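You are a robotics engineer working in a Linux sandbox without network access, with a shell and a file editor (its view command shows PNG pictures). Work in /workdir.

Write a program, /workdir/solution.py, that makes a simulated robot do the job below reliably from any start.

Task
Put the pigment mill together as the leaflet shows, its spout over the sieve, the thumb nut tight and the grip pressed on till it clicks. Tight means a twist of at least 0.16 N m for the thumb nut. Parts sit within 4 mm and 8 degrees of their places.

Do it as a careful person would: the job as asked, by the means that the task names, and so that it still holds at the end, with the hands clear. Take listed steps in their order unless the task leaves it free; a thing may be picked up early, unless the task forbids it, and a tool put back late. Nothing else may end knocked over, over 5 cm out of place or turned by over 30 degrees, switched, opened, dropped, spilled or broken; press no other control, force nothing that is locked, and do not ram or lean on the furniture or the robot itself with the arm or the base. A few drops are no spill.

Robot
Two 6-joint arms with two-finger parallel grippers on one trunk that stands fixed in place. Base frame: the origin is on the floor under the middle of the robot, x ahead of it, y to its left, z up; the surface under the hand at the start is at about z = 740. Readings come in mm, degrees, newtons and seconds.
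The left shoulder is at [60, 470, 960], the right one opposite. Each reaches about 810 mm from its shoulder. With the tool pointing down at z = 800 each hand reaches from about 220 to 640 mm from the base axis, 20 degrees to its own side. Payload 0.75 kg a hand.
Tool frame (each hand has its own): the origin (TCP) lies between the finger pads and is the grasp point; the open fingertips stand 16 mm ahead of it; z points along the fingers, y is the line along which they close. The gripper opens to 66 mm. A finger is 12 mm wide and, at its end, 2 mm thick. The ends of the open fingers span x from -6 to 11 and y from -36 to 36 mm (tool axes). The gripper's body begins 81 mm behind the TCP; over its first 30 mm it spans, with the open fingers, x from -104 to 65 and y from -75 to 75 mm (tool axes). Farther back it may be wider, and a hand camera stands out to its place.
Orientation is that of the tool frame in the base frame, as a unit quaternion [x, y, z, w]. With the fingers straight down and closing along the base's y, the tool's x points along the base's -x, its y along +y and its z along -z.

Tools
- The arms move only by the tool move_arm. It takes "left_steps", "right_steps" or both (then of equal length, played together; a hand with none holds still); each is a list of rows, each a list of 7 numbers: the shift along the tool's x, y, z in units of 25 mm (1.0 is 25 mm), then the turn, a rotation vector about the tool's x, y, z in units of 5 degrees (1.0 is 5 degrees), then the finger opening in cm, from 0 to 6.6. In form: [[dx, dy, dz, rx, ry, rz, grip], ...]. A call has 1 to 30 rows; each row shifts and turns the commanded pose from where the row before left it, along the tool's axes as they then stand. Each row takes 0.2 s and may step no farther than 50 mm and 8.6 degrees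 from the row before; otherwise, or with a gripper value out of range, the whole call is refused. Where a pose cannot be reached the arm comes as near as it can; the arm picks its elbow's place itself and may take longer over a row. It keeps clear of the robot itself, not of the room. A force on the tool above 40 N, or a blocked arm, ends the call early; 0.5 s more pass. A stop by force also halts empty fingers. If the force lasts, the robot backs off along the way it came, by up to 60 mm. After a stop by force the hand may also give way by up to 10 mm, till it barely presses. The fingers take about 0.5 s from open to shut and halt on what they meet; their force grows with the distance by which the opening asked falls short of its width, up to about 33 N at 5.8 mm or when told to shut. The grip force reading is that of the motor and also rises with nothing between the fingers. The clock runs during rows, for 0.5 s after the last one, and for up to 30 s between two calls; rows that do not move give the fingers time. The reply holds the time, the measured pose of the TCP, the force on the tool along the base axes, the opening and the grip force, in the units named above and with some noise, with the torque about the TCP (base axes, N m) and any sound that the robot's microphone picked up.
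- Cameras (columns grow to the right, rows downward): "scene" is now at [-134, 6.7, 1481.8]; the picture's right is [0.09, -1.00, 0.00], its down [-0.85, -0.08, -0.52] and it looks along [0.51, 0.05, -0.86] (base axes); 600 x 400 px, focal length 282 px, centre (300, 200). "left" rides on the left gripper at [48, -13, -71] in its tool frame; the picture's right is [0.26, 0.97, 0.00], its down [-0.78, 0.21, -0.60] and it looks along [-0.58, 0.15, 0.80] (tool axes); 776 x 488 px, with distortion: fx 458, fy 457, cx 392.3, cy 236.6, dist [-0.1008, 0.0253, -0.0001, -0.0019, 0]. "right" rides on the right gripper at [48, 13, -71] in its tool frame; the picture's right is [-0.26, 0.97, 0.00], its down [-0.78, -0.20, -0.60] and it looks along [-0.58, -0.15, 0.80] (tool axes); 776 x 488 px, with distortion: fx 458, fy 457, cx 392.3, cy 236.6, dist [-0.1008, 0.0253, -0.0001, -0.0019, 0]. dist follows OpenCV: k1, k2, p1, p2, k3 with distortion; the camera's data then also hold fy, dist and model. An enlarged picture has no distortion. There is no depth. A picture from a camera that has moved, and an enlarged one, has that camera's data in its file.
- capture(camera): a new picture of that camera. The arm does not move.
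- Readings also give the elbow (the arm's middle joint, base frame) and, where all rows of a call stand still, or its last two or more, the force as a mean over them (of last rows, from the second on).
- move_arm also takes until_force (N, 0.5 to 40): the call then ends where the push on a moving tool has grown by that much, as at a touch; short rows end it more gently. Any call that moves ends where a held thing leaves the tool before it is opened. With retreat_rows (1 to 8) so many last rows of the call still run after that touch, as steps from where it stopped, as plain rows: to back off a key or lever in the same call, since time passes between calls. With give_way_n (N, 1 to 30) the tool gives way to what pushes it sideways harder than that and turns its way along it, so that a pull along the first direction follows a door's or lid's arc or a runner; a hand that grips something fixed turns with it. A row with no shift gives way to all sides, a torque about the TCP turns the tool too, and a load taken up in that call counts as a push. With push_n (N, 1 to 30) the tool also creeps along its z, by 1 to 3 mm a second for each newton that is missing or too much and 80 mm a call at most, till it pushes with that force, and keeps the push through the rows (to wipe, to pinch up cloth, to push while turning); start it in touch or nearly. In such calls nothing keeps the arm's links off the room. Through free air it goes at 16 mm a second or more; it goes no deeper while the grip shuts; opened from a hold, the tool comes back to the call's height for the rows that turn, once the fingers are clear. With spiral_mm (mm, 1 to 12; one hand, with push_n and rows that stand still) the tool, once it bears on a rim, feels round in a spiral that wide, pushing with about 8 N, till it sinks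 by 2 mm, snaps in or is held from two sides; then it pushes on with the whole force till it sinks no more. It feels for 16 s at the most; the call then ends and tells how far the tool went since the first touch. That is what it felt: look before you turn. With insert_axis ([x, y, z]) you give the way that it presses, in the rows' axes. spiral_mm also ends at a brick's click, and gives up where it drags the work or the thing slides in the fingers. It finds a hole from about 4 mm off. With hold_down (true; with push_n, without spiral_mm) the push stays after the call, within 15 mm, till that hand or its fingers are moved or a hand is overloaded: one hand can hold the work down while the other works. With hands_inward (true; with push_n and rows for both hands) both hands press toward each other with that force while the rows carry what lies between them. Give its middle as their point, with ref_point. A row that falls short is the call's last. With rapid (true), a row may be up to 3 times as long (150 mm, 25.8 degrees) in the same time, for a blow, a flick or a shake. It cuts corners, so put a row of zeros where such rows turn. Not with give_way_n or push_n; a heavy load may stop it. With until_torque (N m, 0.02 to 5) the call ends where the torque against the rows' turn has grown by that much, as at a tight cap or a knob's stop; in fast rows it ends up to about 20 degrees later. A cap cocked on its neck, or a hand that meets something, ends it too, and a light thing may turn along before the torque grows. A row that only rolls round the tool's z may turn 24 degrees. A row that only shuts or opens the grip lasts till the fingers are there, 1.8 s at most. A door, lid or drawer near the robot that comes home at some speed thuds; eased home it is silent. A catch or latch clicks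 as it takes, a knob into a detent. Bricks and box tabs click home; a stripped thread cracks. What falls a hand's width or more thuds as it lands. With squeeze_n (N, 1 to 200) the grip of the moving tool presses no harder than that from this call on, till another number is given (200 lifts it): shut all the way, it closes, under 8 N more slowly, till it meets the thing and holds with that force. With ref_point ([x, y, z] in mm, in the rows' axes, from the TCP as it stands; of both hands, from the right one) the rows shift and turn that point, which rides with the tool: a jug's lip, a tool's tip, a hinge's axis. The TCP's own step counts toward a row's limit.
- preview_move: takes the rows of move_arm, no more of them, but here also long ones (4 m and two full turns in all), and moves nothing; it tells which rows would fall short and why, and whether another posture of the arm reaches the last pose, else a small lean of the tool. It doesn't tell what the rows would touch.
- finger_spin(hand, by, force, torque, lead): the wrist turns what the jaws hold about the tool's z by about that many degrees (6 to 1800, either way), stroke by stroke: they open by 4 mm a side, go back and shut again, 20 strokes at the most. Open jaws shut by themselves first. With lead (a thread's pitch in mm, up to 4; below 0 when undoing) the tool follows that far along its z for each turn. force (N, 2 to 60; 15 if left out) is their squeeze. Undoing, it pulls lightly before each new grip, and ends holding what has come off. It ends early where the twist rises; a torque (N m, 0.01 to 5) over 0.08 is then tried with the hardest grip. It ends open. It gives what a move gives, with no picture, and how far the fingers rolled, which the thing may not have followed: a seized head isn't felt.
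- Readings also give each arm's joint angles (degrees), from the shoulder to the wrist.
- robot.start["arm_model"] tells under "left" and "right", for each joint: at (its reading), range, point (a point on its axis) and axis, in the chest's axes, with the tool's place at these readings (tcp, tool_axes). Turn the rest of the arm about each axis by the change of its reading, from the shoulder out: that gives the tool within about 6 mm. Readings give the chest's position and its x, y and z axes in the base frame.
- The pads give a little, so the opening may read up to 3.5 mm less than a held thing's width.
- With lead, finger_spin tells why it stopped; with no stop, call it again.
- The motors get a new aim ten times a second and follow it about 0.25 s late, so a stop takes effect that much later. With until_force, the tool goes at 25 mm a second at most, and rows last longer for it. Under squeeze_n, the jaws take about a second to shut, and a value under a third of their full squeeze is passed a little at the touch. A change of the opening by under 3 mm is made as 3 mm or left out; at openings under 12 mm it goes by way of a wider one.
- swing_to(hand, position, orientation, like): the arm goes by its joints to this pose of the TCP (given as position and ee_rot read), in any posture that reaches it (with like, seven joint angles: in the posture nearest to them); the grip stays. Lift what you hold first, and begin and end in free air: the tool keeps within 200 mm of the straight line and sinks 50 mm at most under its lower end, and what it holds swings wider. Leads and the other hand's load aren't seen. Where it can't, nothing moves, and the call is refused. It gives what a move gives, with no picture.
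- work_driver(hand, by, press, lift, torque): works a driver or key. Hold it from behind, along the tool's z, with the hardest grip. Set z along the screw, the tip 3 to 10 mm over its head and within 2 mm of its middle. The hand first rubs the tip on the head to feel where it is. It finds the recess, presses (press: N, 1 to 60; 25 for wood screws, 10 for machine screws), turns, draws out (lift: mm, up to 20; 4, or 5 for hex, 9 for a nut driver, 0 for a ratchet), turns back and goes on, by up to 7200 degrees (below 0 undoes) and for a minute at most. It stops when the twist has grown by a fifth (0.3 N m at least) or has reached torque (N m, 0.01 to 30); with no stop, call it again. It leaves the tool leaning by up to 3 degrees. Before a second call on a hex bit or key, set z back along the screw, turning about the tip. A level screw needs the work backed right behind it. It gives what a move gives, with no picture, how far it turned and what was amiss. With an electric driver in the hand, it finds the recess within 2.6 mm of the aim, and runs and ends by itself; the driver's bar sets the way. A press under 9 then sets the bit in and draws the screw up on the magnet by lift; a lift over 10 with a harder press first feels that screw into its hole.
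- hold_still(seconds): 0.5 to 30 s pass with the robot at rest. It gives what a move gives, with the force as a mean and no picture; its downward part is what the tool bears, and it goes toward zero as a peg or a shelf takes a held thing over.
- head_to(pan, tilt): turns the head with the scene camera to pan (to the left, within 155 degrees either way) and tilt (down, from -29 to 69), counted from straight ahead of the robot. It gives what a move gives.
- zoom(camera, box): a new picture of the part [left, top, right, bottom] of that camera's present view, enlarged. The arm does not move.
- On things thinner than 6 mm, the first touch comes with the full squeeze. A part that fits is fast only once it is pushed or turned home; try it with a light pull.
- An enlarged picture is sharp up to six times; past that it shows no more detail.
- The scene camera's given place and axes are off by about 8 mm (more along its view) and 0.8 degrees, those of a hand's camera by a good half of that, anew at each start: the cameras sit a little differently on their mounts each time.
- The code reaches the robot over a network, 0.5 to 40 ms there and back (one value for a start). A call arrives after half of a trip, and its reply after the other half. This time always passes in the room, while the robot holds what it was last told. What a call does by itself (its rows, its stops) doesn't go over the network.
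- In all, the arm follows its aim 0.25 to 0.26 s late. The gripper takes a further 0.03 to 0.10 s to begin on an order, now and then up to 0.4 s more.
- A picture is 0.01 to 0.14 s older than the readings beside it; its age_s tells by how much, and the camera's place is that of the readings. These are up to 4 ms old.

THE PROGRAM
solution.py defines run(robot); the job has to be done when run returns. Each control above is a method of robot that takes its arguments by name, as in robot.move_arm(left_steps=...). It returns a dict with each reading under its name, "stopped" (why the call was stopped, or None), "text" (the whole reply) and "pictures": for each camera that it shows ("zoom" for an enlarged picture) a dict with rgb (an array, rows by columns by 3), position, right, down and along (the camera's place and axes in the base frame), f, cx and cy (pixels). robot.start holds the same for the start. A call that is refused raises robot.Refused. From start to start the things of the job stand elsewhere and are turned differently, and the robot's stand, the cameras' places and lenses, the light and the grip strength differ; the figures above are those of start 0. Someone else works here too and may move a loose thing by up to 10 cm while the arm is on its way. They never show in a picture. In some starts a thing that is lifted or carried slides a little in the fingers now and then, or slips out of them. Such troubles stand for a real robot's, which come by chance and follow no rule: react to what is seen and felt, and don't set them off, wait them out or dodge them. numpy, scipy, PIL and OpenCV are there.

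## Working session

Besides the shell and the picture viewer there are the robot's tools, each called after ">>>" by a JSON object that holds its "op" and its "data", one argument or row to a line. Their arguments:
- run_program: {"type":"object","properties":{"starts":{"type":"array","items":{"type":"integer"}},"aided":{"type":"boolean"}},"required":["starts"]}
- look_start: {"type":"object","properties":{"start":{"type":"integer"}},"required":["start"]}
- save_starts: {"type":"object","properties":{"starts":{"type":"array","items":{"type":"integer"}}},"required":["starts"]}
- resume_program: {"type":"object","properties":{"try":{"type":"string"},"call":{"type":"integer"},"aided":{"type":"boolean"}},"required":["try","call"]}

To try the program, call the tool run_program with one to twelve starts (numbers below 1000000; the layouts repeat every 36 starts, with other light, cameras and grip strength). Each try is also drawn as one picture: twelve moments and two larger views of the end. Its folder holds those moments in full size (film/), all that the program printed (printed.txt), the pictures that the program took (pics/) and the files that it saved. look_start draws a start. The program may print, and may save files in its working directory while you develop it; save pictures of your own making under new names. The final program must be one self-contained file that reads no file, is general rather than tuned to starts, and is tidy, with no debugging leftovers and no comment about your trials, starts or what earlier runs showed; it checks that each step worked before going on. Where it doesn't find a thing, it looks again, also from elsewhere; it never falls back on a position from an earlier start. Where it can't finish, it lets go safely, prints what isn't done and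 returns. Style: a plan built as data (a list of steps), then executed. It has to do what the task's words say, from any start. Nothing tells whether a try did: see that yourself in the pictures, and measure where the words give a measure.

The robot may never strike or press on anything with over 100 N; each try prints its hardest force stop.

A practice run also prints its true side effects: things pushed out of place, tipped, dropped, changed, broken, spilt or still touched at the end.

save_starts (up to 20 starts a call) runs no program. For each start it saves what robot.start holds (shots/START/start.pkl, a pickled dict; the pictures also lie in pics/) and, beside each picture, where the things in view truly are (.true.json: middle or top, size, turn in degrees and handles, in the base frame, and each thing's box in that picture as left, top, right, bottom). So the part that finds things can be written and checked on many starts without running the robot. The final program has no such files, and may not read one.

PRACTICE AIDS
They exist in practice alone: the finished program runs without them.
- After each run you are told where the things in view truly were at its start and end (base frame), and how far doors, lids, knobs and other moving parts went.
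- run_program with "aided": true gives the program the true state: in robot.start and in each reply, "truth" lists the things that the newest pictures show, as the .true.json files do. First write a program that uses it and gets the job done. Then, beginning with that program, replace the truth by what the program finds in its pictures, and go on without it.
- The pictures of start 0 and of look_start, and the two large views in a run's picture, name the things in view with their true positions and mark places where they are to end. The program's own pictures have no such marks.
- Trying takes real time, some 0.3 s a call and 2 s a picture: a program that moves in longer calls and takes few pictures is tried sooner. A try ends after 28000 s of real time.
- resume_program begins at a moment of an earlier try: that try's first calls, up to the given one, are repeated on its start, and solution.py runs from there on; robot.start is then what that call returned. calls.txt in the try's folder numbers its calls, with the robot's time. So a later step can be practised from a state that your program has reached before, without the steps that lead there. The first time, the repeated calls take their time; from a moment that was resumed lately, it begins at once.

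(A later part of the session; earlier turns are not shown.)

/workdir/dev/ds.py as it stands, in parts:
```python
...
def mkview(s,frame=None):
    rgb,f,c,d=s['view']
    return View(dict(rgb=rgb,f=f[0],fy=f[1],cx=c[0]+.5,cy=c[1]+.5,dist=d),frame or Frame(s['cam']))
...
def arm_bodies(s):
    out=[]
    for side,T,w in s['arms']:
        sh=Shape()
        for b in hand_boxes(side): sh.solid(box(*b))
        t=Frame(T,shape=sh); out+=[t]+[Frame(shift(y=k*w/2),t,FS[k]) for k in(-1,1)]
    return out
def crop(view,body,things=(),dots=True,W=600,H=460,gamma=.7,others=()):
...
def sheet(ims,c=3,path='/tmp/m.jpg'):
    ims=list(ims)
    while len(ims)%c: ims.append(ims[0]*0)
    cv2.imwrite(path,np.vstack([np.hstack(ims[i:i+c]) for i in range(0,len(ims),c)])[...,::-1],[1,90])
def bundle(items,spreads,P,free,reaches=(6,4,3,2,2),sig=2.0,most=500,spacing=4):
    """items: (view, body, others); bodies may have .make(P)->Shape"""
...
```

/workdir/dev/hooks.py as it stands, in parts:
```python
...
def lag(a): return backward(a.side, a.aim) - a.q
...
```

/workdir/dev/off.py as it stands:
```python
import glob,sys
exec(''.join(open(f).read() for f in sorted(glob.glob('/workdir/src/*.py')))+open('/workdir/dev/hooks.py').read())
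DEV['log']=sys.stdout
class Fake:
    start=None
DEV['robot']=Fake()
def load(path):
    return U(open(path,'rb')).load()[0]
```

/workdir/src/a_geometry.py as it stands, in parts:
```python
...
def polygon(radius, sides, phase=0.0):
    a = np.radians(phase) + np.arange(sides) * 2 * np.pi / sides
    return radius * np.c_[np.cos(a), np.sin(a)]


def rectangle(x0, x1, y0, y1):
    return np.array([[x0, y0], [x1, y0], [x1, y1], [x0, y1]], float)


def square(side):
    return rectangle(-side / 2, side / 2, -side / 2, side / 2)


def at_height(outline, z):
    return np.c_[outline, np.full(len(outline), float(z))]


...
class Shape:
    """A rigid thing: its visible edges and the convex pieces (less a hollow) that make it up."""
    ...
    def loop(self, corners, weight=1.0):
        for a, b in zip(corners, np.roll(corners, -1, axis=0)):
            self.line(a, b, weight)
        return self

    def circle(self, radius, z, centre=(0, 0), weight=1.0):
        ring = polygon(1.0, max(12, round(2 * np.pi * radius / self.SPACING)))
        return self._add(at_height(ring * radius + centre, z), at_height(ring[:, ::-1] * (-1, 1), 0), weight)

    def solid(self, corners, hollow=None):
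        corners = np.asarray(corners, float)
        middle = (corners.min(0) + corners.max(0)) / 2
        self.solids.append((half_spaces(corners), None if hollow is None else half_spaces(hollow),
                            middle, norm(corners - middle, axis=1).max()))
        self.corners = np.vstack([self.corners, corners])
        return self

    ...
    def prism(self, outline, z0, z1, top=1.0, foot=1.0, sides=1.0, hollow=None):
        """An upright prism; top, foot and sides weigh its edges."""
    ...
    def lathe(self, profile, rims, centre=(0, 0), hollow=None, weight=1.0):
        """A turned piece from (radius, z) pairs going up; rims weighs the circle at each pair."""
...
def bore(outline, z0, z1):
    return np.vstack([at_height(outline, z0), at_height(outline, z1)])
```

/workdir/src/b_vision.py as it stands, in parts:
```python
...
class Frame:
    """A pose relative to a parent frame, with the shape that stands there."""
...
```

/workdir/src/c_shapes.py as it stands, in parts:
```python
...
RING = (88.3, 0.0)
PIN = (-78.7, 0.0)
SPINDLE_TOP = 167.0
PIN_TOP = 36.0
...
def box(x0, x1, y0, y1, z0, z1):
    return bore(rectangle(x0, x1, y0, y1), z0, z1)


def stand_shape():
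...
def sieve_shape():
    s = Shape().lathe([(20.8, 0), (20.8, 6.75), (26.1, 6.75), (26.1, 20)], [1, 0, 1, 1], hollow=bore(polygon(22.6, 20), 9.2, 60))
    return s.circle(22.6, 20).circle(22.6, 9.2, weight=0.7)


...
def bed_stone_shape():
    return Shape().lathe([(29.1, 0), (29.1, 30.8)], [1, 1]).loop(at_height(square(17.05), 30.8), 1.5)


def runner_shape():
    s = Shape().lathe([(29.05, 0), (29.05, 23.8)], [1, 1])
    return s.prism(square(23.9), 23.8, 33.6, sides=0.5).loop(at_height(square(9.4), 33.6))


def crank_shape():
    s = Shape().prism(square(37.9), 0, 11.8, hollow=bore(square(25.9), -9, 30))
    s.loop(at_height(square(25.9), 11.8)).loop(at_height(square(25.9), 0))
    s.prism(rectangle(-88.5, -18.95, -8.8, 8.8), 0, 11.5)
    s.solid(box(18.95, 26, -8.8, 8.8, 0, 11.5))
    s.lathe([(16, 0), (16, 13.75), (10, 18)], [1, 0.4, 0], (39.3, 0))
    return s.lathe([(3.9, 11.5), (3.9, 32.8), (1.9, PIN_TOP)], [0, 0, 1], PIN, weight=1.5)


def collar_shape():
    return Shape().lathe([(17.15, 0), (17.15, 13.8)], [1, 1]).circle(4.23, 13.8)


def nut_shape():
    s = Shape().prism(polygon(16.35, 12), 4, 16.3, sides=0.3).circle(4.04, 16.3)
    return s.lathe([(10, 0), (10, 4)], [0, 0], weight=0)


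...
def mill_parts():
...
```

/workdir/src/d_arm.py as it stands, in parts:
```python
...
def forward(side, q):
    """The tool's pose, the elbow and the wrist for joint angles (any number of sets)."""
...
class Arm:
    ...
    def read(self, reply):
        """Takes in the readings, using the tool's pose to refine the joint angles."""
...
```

View /tmp/m.jpg

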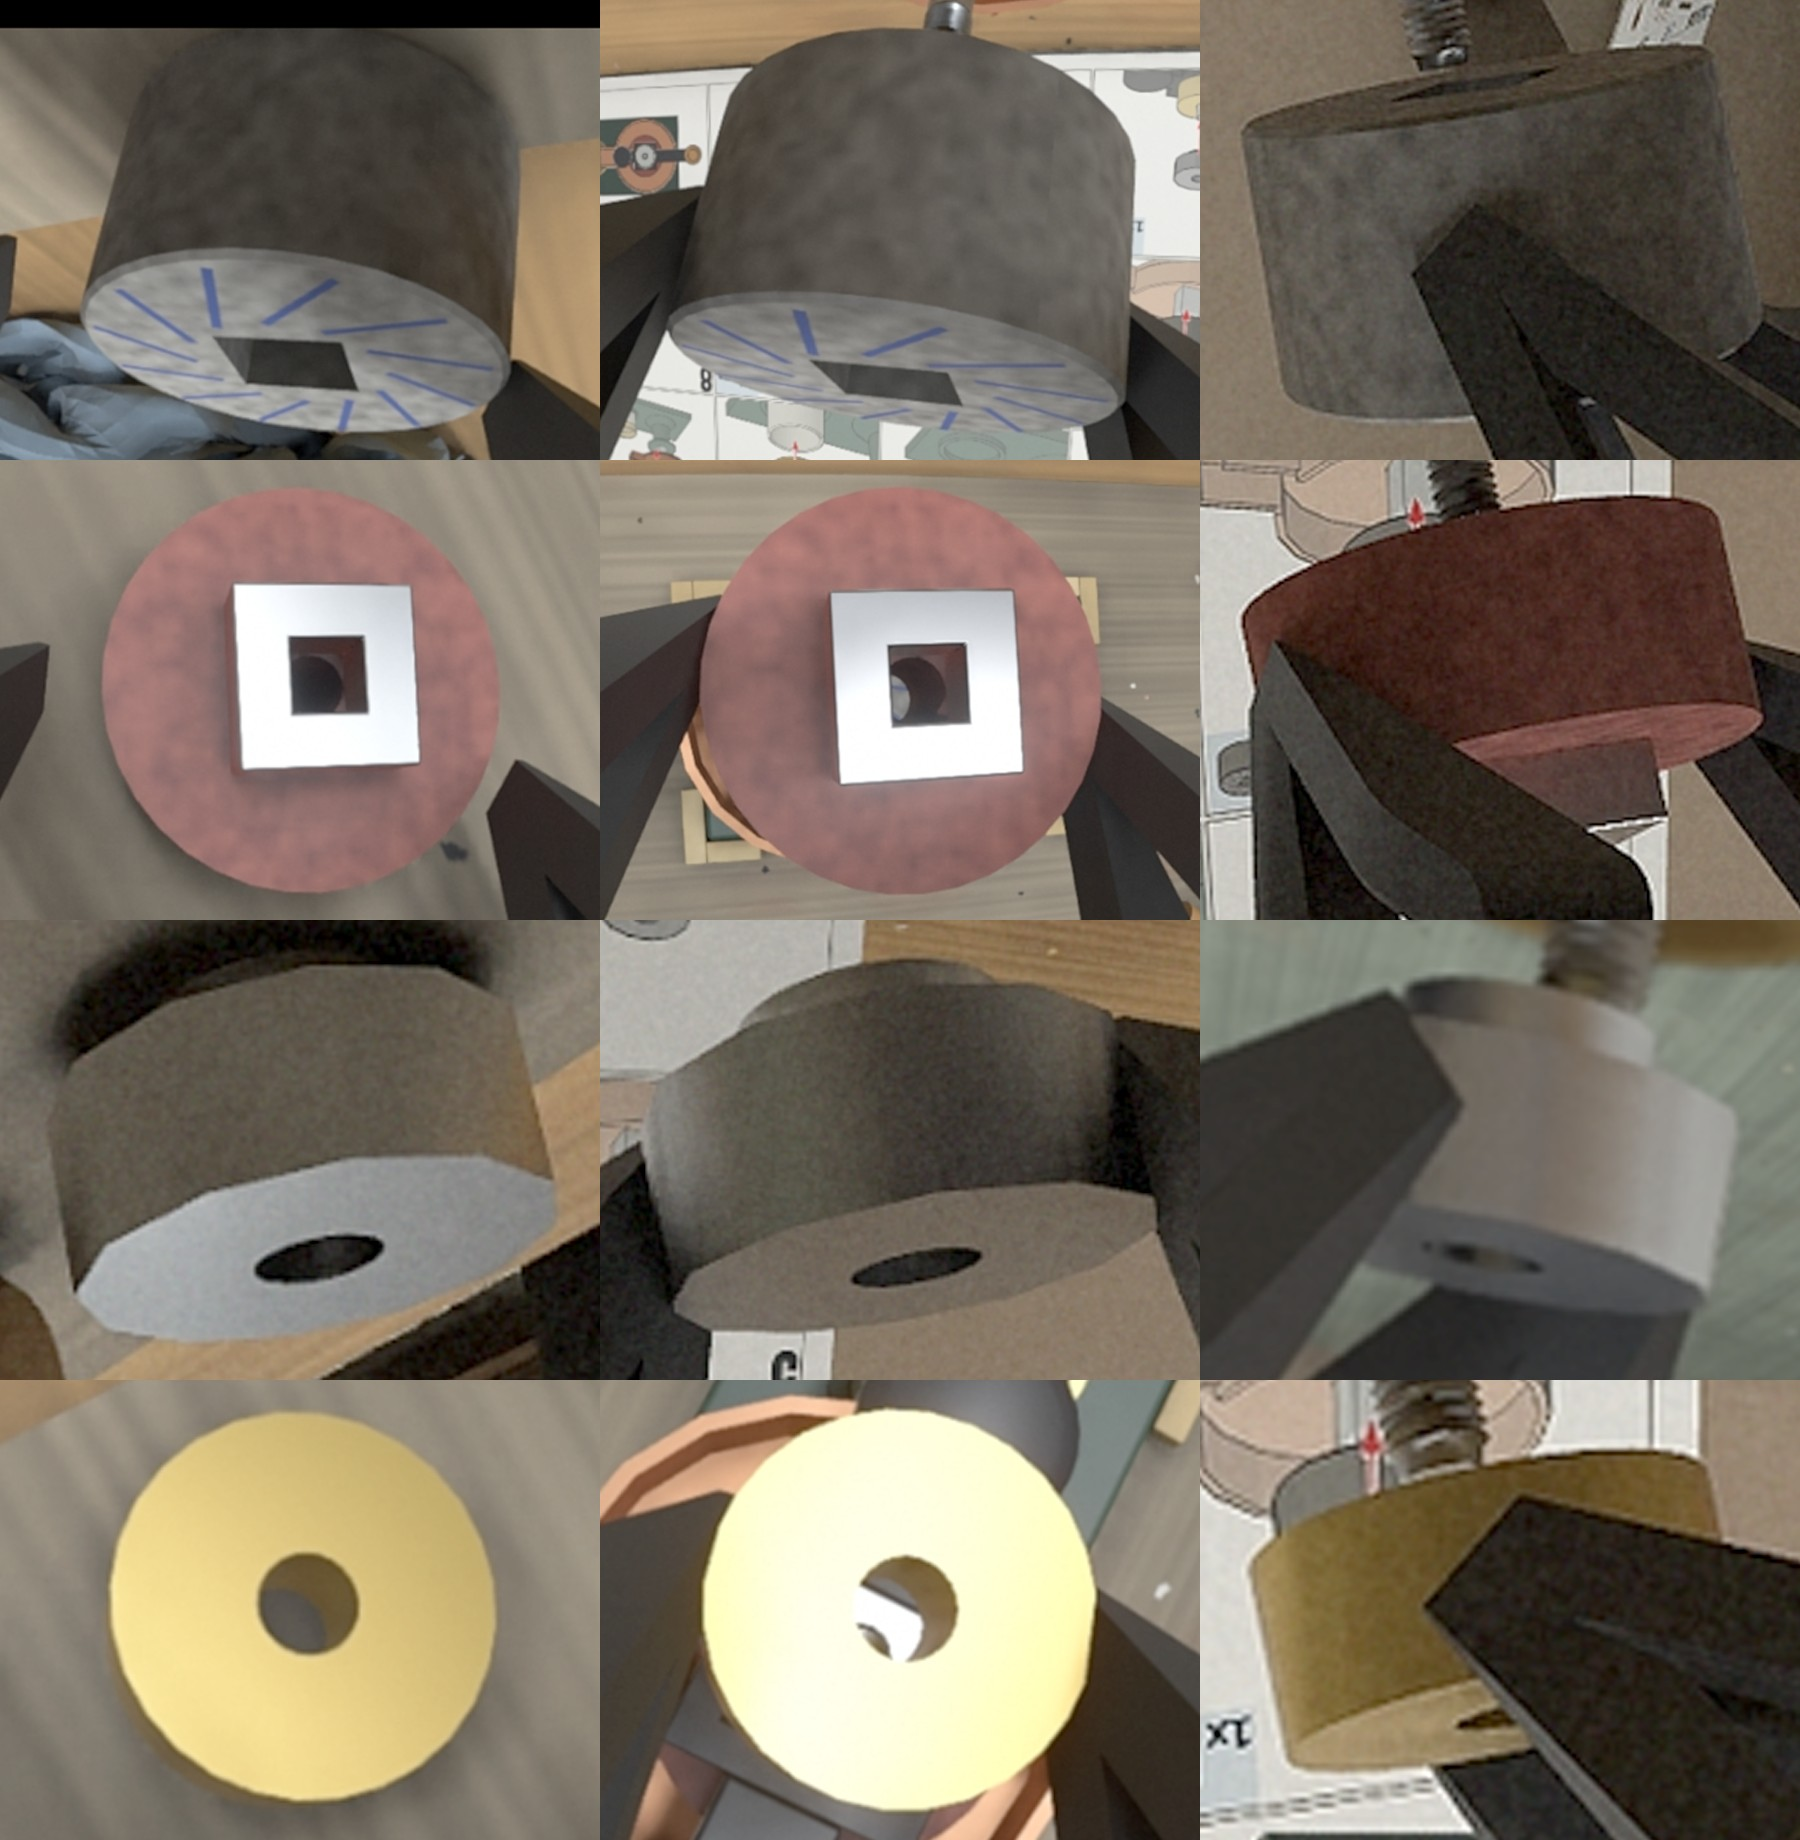

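```bash
cd /workdir && cat > /tmp/a.py <<'EOF'
exec(open('/workdir/dev/ds.py').read())
def bed(P): return Shape().lathe([(P['r'],0),(P['r'],P['h0']),(P['rt'],P['h'])],[1,1,.6]).loop(at_height(square(P['q']),P['h']),1.5).loop(at_height(square(P['q']),0),1.5)
def run_(P):
    s=Shape().lathe([(P['r'],0),(P['r'],P['h'])],[1,1]); return s.prism(square(P['b']),P['h'],P['t'],sides=.5).loop(at_height(square(P['q']),P['t']))
def nut(P):
    s=Shape().prism(polygon(P['r'],12),P['n'],P['h'],sides=0).circle(P['q'],P['h']); return s.lathe([(P['rn'],0),(P['rn'],P['n'])],[1,0])
def col(P): return Shape().lathe([(P['r'],0),(P['r'],P['h'])],[1,1]).circle(P['q'],P['h'])
def cup(P):
    s=Shape().lathe([(P['r'],0),(P['r'],P['h'])],[.4,1],hollow=bore(polygon(P['ri'],20),P['f'],60)); return s.circle(P['ri'],P['h']).circle(P['ri'],P['f'],weight=.2)
def sie(P):
    s=Shape().lathe([(P['r0'],0),(P['r0'],P['s']),(P['r'],P['s']),(P['r'],P['h'])],[1,0,1,1],hollow=bore(polygon(P['ri'],20),P['f'],60)); return s.circle(P['ri'],P['h']).circle(P['ri'],P['f'],weight=.7)
def cra(P):
    s = Shape().prism(square(P['o']), 0, P['h'], hollow=bore(square(P['i']), -9, 30))
    s.loop(at_height(square(P['i']), P['h'])).loop(at_height(square(P['i']), 0))
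    s.prism(rectangle(-P['l'], -P['o']/2, -P['w'], P['w']), 0, P['h2'])
    s.solid(box(18.95, 26, -8.8, 8.8, 0, 11.5))
    s.lathe([(P['cr'], 0), (P['cr'], P['ch']), (P['ct'], P['cH'])], [1, 0.4, 0], (P['cx'], 0))
    return s.lathe([(P['pr'], 11.5), (P['pr'], P['p0']), (P['pt'], P['p1'])], [0, 0, 1], (-P['px'],0), weight=1.5)
M={'bed stone':(bed,dict(r=29.1,h0=30.8,rt=28,h=31.8,q=17.05)),'runner stone':(run_,dict(r=29.05,h=23.8,b=23.9,t=33.6,q=10)),
'thumb nut':(nut,dict(r=16.35,n=4.3,h=16.3,q=4.04,rn=11)),'collar':(col,dict(r=17.15,h=13.8,q=4.23)),
'cup':(cup,dict(r=25.35,h=33.7,ri=22.1,f=3.5)),'sieve':(sie,dict(r0=20.8,s=6.75,r=26.1,h=20,ri=22.6,f=9.2)),
'crank':(cra,dict(o=37.9,h=11.8,i=25.9,l=88.5,w=8.8,h2=11.5,cr=16,ch=13.75,ct=10,cH=18,cx=39.3,pr=3.9,p0=32.8,pt=1.9,p1=36,px=78.7))}
S=stand_shape(); parts=mill_parts()
D=[]
for r in(13,15,18): D+=[(k,s) for k,s in pickle.load(open(f'/workdir/data/016_start{r}.pkl','rb')) if s[0]['name'] in sys.argv[1:]]
ims=[]
for name in sys.argv[1:]:
    mk,P=M[name]; items=[]; sp={}
    for k,snaps in D:
        if snaps[0]['name']!=name: continue
        b=Frame(snaps[0]['frames'][name]); b.make=mk; sp[b]=(1.0,3)
        for s in snaps:
            v=mkview(s); st=Frame(s['frames']['stand'],shape=S)
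            o=arm_bodies(s)+[st,b]+[Frame(T,shape=parts[n].shape) for n,T in s['frames'].items() if n not in('stand',name)]
            items.append((v,b,o))
    free=[k for k in P if not(k=='r' and 0)]
    print(name,len(items)); sc=bundle(items,sp,P,free,reaches=(8,6,4,3,2,2))
    for i in np.linspace(0,len(items)-1,6).astype(int): ims.append(crop(*items[i]))
sheet(ims)
EOF
python3 /tmp/a.py "bed stone" "thumb nut"; cp /tmp/m.jpg /tmp/m1.jpg;  python3 /tmp/a.py "runner stone" collar cup sieve crank
```

```text
bed stone 50
score 0.732 r=29.13(0.01) h0=30.72(0.01) rt=28.06(0.01) h=31.31(0.01) q=16.62(0.02)
thumb nut 12
score 0.785 r=16.32(0.04) n=4.96(0.06) h=17.15(0.06) q=4.11(0.05) rn=9.28(0.10)
runner stone 14
score 0.857 r=28.94(0.01) h=23.95(0.05) b=23.42(0.03) t=33.82(0.08) q=10.02(0.02)
collar 14
score 0.849 r=17.12(0.01) h=13.94(0.07) q=4.42(0.02)
cup 42
score 0.767 r=25.30(0.01) h=33.71(0.04) ri=22.14(0.01) f=3.41(0.07)
sieve 32
score 0.767 r0=20.40(0.07) s=7.25(0.04) r=26.11(0.01) h=20.21(0.04) ri=22.63(0.01) f=9.40(0.05)
crank 18
score 0.706 o=37.95(0.03) h=11.50(0.02) i=25.13(0.06) l=88.37(0.05) w=9.02(0.03) h2=11.02(0.03) cr=15.93(0.02) ch=14.41(0.02) ct=9.65(0.87) cH=16.76(0.34) cx=39.68(0.07) pr=3.96(0.02) p0=33.04(0.22) pt=1.89(0.26) p1=36.09(0.10) px=78.60(0.04)
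```

View /tmp/m1.jpg

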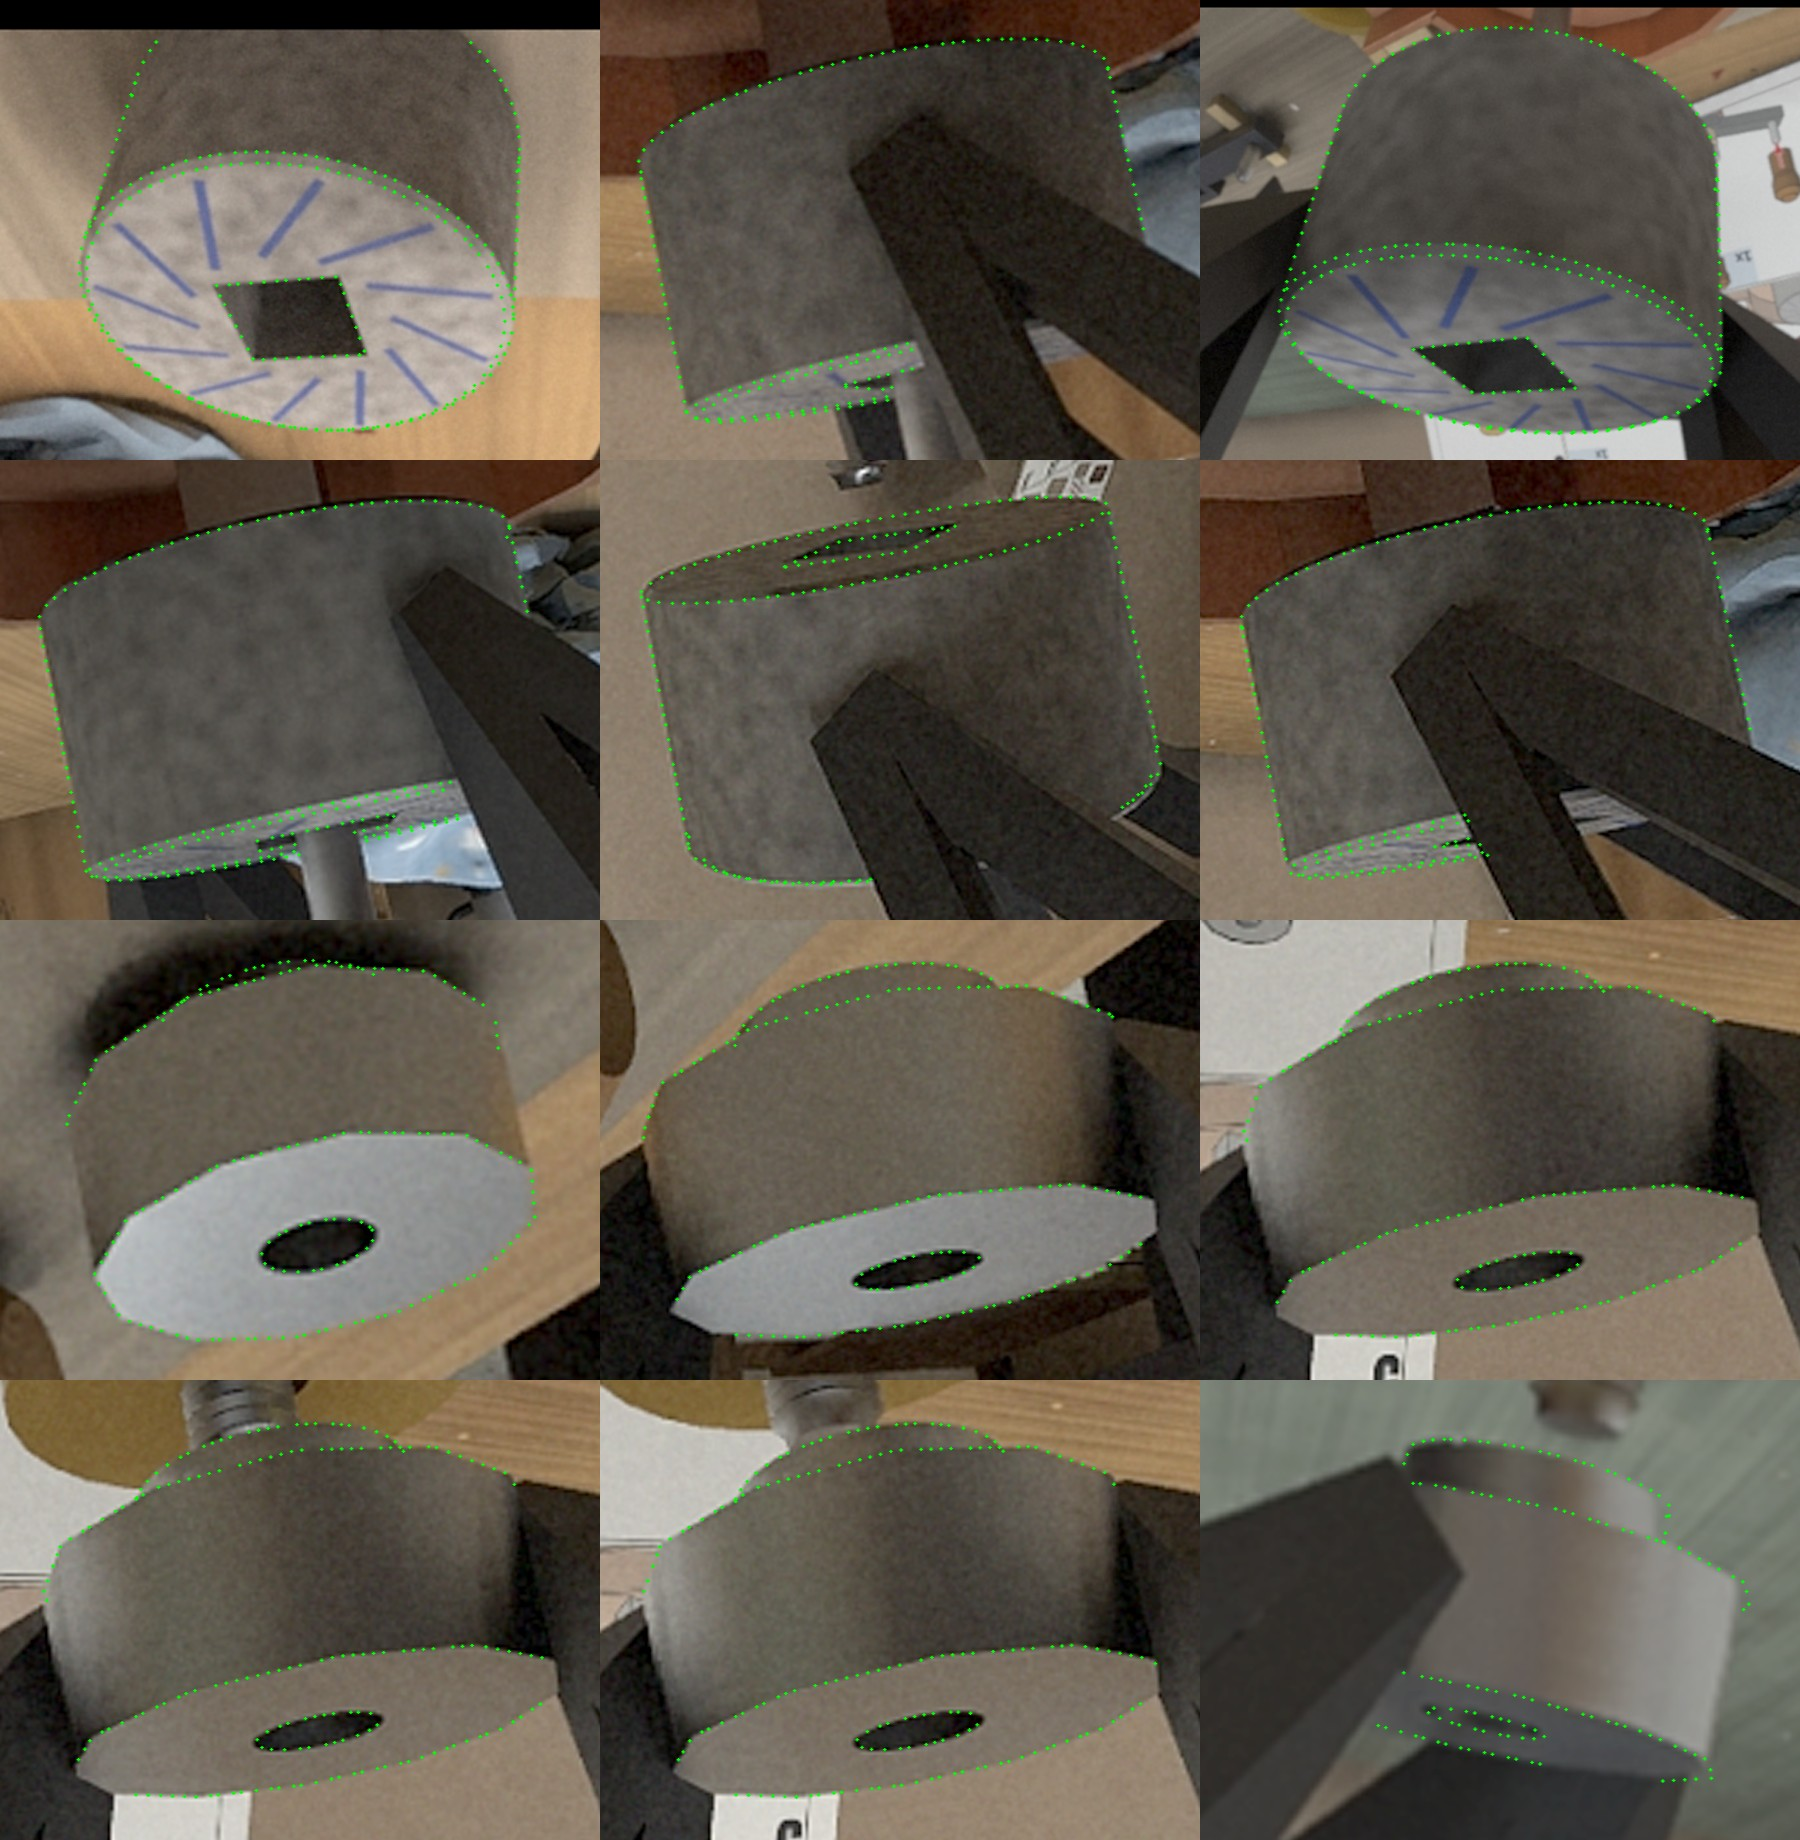

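```bash
cd /workdir && python3 - <<'EOF'
import re
p='src/c_shapes.py'; s=open(p).read()
def rep(a,b):
    global s
    assert a in s,a
    s=s.replace(a,b)
rep('''    return Shape().lathe([(29.1, 0), (29.1, 30.8)], [1, 1]).loop(at_height(square(17.05), 30.8), 1.5)''',
'''    s = Shape().lathe([(29.1, 0), (29.1, 30.7), (28.05, 31.3)], [1, 1, 0.6])
    return s.loop(at_height(square(16.65), 31.3), 2.5).loop(at_height(square(16.65), 0), 1.5)''')
rep('''    s = Shape().lathe([(29.05, 0), (29.05, 23.8)], [1, 1])
    return s.prism(square(23.9), 23.8, 33.6, sides=0.5).loop(at_height(square(9.4), 33.6))''',
'''    s = Shape().lathe([(29.0, 0), (29.0, 23.95)], [1, 1]).circle(4.4, 0)
    return s.prism(square(23.6), 23.95, 33.85, foot=0.5, sides=0.5).loop(at_height(square(10), 33.85))''')
rep('''    s = Shape().prism(square(37.9), 0, 11.8, hollow=bore(square(25.9), -9, 30))
    s.loop(at_height(square(25.9), 11.8)).loop(at_height(square(25.9), 0))
    s.prism(rectangle(-88.5, -18.95, -8.8, 8.8), 0, 11.5)
    s.solid(box(18.95, 26, -8.8, 8.8, 0, 11.5))
    s.lathe([(16, 0), (16, 13.75), (10, 18)], [1, 0.4, 0], (39.3, 0))
    return s.lathe([(3.9, 11.5), (3.9, 32.8), (1.9, PIN_TOP)], [0, 0, 1], PIN, weight=1.5)''',
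'''    s = Shape().prism(square(37.95), 0, 11.7, hollow=bore(square(25.2), -9, 30))
    s.loop(at_height(square(25.2), 11.7)).loop(at_height(square(25.2), 0))
    s.prism(rectangle(-88.4, -18.95, -9, 9), 0, 11.2)
    s.solid(box(18.95, 26, -9, 9, 0, 11.2))
    s.lathe([(15.95, 0), (15.95, 14.2), (10, 17.5)], [1, 0.4, 0], (39.6, 0))
    return s.lathe([(3.95, 11.2), (3.95, 33), (1.9, PIN_TOP)], [0, 0, 1], PIN, weight=2)''')
rep('''Shape().lathe([(17.15, 0), (17.15, 13.8)], [1, 1]).circle(4.23, 13.8)''','''Shape().lathe([(17.12, 0), (17.12, 13.95)], [1, 1]).circle(4.4, 13.95).circle(4.4, 0)''')
rep('''    s = Shape().prism(polygon(16.35, 12), 4, 16.3, sides=0.3).circle(4.04, 16.3)
    return s.lathe([(10, 0), (10, 4)], [0, 0], weight=0)''','''    s = Shape().prism(polygon(16.3, 12), 5, 17.1, sides=0.25).circle(4.1, 17.1).circle(4.1, 0)
    return s.lathe([(9.3, 0), (9.3, 5)], [1, 0])''')
rep('''[(20.8, 0), (20.8, 6.75), (26.1, 6.75), (26.1, 20)]''','''[(20.6, 0), (20.6, 7.1), (26.1, 7.1), (26.1, 20.1)]''')
rep('''s.circle(22.6, 20).circle(22.6, 9.2, weight=0.7)''','''s.circle(22.6, 20.1).circle(22.6, 9.3, weight=0.7)''')
rep("PIN = (-78.7, 0.0)","PIN = (-78.6, 0.0)")
open(p,'w').write(s)
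EOF
cat > /tmp/a.py <<'EOF'
exec(open('/workdir/dev/ds.py').read())
S=stand_shape(); parts=mill_parts(); ims=[]
D=[(k,s) for k,s in pickle.load(open(f'/workdir/data/016_start18.pkl','rb')) if k=='measure']
sp=Shape().lathe([(3.68, 100), (3.68, 164.5), (2.7, SPINDLE_TOP)], [0, 0, 1]).solid(box(-12,12,-12,12,85,86))
for name in ['pan','bed stone','runner stone','crank','collar','thumb nut']:
    L=[s for k,s in D if s[0]['name']==name]
    for s in L[0]:
        ims.append(crop(mkview(s),Frame(s['frames']['stand'],shape=sp),dots=False))
sheet(ims)
EOF
python3 /tmp/a.py
```

```text
(no output)
```

View /tmp/m.jpg

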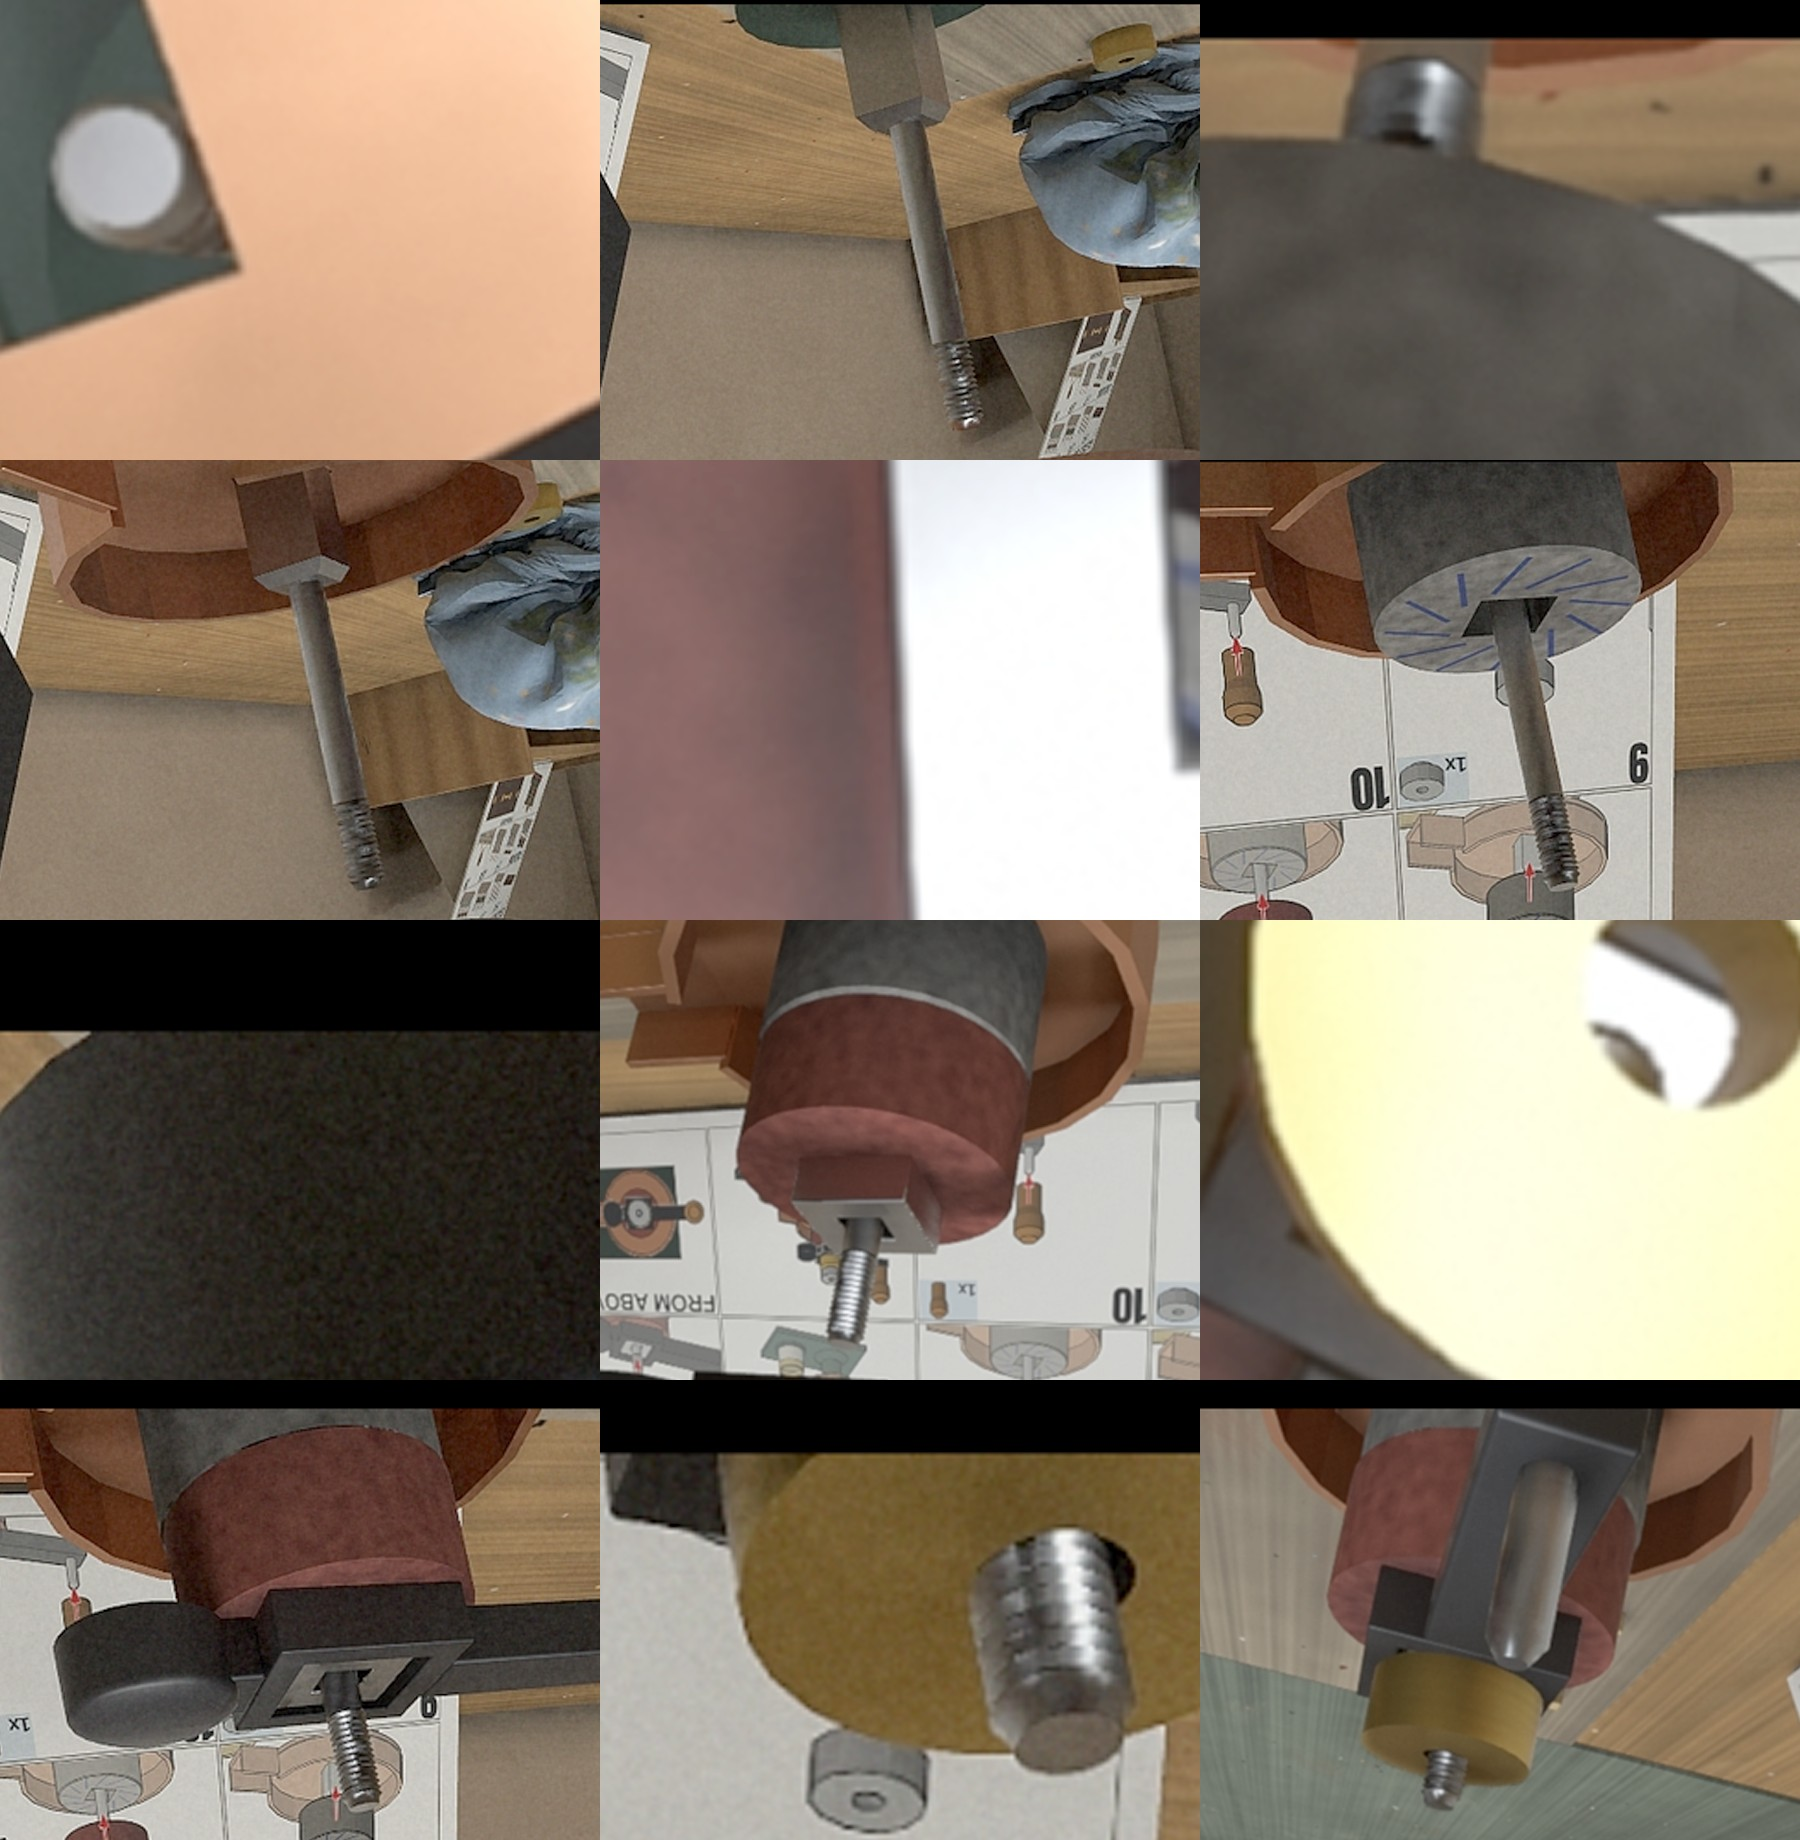

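```bash
cd /workdir && cat > /tmp/a.py <<'EOF'
exec(open('/workdir/dev/off.py').read())
R=[]
for p in glob.glob('runs/01[2-7]*/lag.pkl'):
    for side,q,lg,way,mv,held,learn in pickle.load(open(p,'rb')):
        if not learn: continue
        z=forward(side,q+np.eye(7,6,-1))[0][:,2,3]; a=-(z[1:]-z[0])/np.radians(1)/1000
        R.append((q,lg,way,mv,a,held[0] if held else '',p))
print(len(R))
heft={'bed stone':1,'runner stone':1,'pan':.7,'crank':.7,'collar':.4,'thumb nut':.3,'cup':.2,'sieve':.2,'':0}
for j in range(6):
    S=[r for r in R if abs(r[3][j])>1.0 and abs(r[2][j])==1]
    X=np.array([[1,r[4][j],r[2][j],r[2][j]*abs(r[4][j]),heft[r[5]]*r[4][j]] for r in S]); y=np.array([r[1][j] for r in S])
    c=np.linalg.solve(X.T@X+1e-3*np.eye(5),X.T@y); e=y-X@c
    print(j,len(S),c,'rms',e.std().round(2),{n:(round(float(np.mean([x for x,r in zip(e,S) if r[5]==n])),2),sum(r[5]==n for r in S)) for n in heft if any(r[5]==n for r in S)}, 'a range',X[:,1].min().round(2),X[:,1].max().round(2))
EOF
python3 /tmp/a.py; cat runs/016_start18/calls.txt | sed -n '440,456p' | cut -c1-150; ls runs/016_start18 | head -30
```

```text
483
0 145 [-0.01  0.    0.26  0.    0.  ] rms 0.25 {'bed stone': (-0.08, 3), 'runner stone': (-0.09, 1), 'pan': (-0.01, 3), 'crank': (0.01, 1), 'collar': (-0.2, 1), 'thumb nut': (-0.08, 1), 'cup': (-0.0, 2), 'sieve': (0.12, 3), '': (0.0, 130)} a range -0.0 -0.0
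1 181 [ 0.04 -2.52 -0.15  1.73 -0.59] rms 0.27 {'bed stone': (-0.01, 13), 'runner stone': (-0.53, 2), 'pan': (0.03, 6), 'crank': (0.4, 2), 'collar': (-0.58, 2), 'thumb nut': (0.15, 2), 'cup': (-0.19, 7), 'sieve': (-0.16, 8), '': (0.03, 139)} a range 0.14 0.69
2 175 [-0.06 -1.24  0.03  1.26 -0.69] rms 0.45 {'bed stone': (0.07, 20), 'runner stone': (0.64, 2), 'pan': (0.08, 6), 'crank': (-0.94, 5), 'collar': (0.96, 2), 'thumb nut': (-1.13, 2), 'cup': (0.2, 5), 'sieve': (0.08, 6), '': (0.0, 127)} a range 0.13 0.43
3 176 [ 0.15 -2.97  0.15 -0.14 -2.08] rms 0.39 {'bed stone': (0.11, 38), 'runner stone': (-0.15, 2), 'pan': (-0.17, 6), 'crank': (-0.28, 2), 'collar': (0.04, 3), 'thumb nut': (0.42, 3), 'cup': (-0.06, 7), 'sieve': (-0.03, 5), '': (-0.03, 110)} a range -0.14 0.11
4 206 [-0.06 -2.49  0.12 -0.5  -0.76] rms 0.27 {'bed stone': (-0.05, 27), 'runner stone': (-0.33, 3), 'pan': (-0.02, 9), 'crank': (0.35, 3), 'collar': (-0.4, 3), 'thumb nut': (0.53, 3), 'cup': (-0.11, 9), 'sieve': (-0.15, 9), '': (0.02, 140)} a range -0.11 0.13
5 196 [-0.04  0.    0.37  0.    0.  ] rms 0.45 {'bed stone': (-0.09, 42), 'runner stone': (-0.06, 3), 'pan': (0.03, 6), 'crank': (0.53, 3), 'collar': (-0.01, 3), 'thumb nut': (-0.05, 2), 'cup': (-0.04, 7), 'sieve': (0.14, 7), '': (0.01, 123)} a range -0.0 -0.0
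440 608.4 s zoom
441 610.2 s move_arm
442 611.3 s move_arm
443 611.3 s capture
444 611.4 s zoom
445 613.3 s move_arm
446 614.2 s move_arm
447 615.3 s move_arm
448 617.0 s move_arm
449 618.3 s move_arm
450 619.5 s move_arm
451 621.4 s move_arm
452 623.7 s move_arm
453 623.7 s capture
454 623.8 s zoom
455 630.0 s move_arm
456 636.8 s move_arm
001_mosaic.pkl
calls.txt
ck_bed_stone.pkl
ck_collar.pkl
ck_crank.pkl
ck_cup.pkl
ck_pan.pkl
ck_ready.pkl
ck_runner_stone.pkl
ck_sieve.pkl
ck_thumb_nut.pkl
film
film.png
lag.pkl
log.txt
pics
printed.txt
solution.py
v
```

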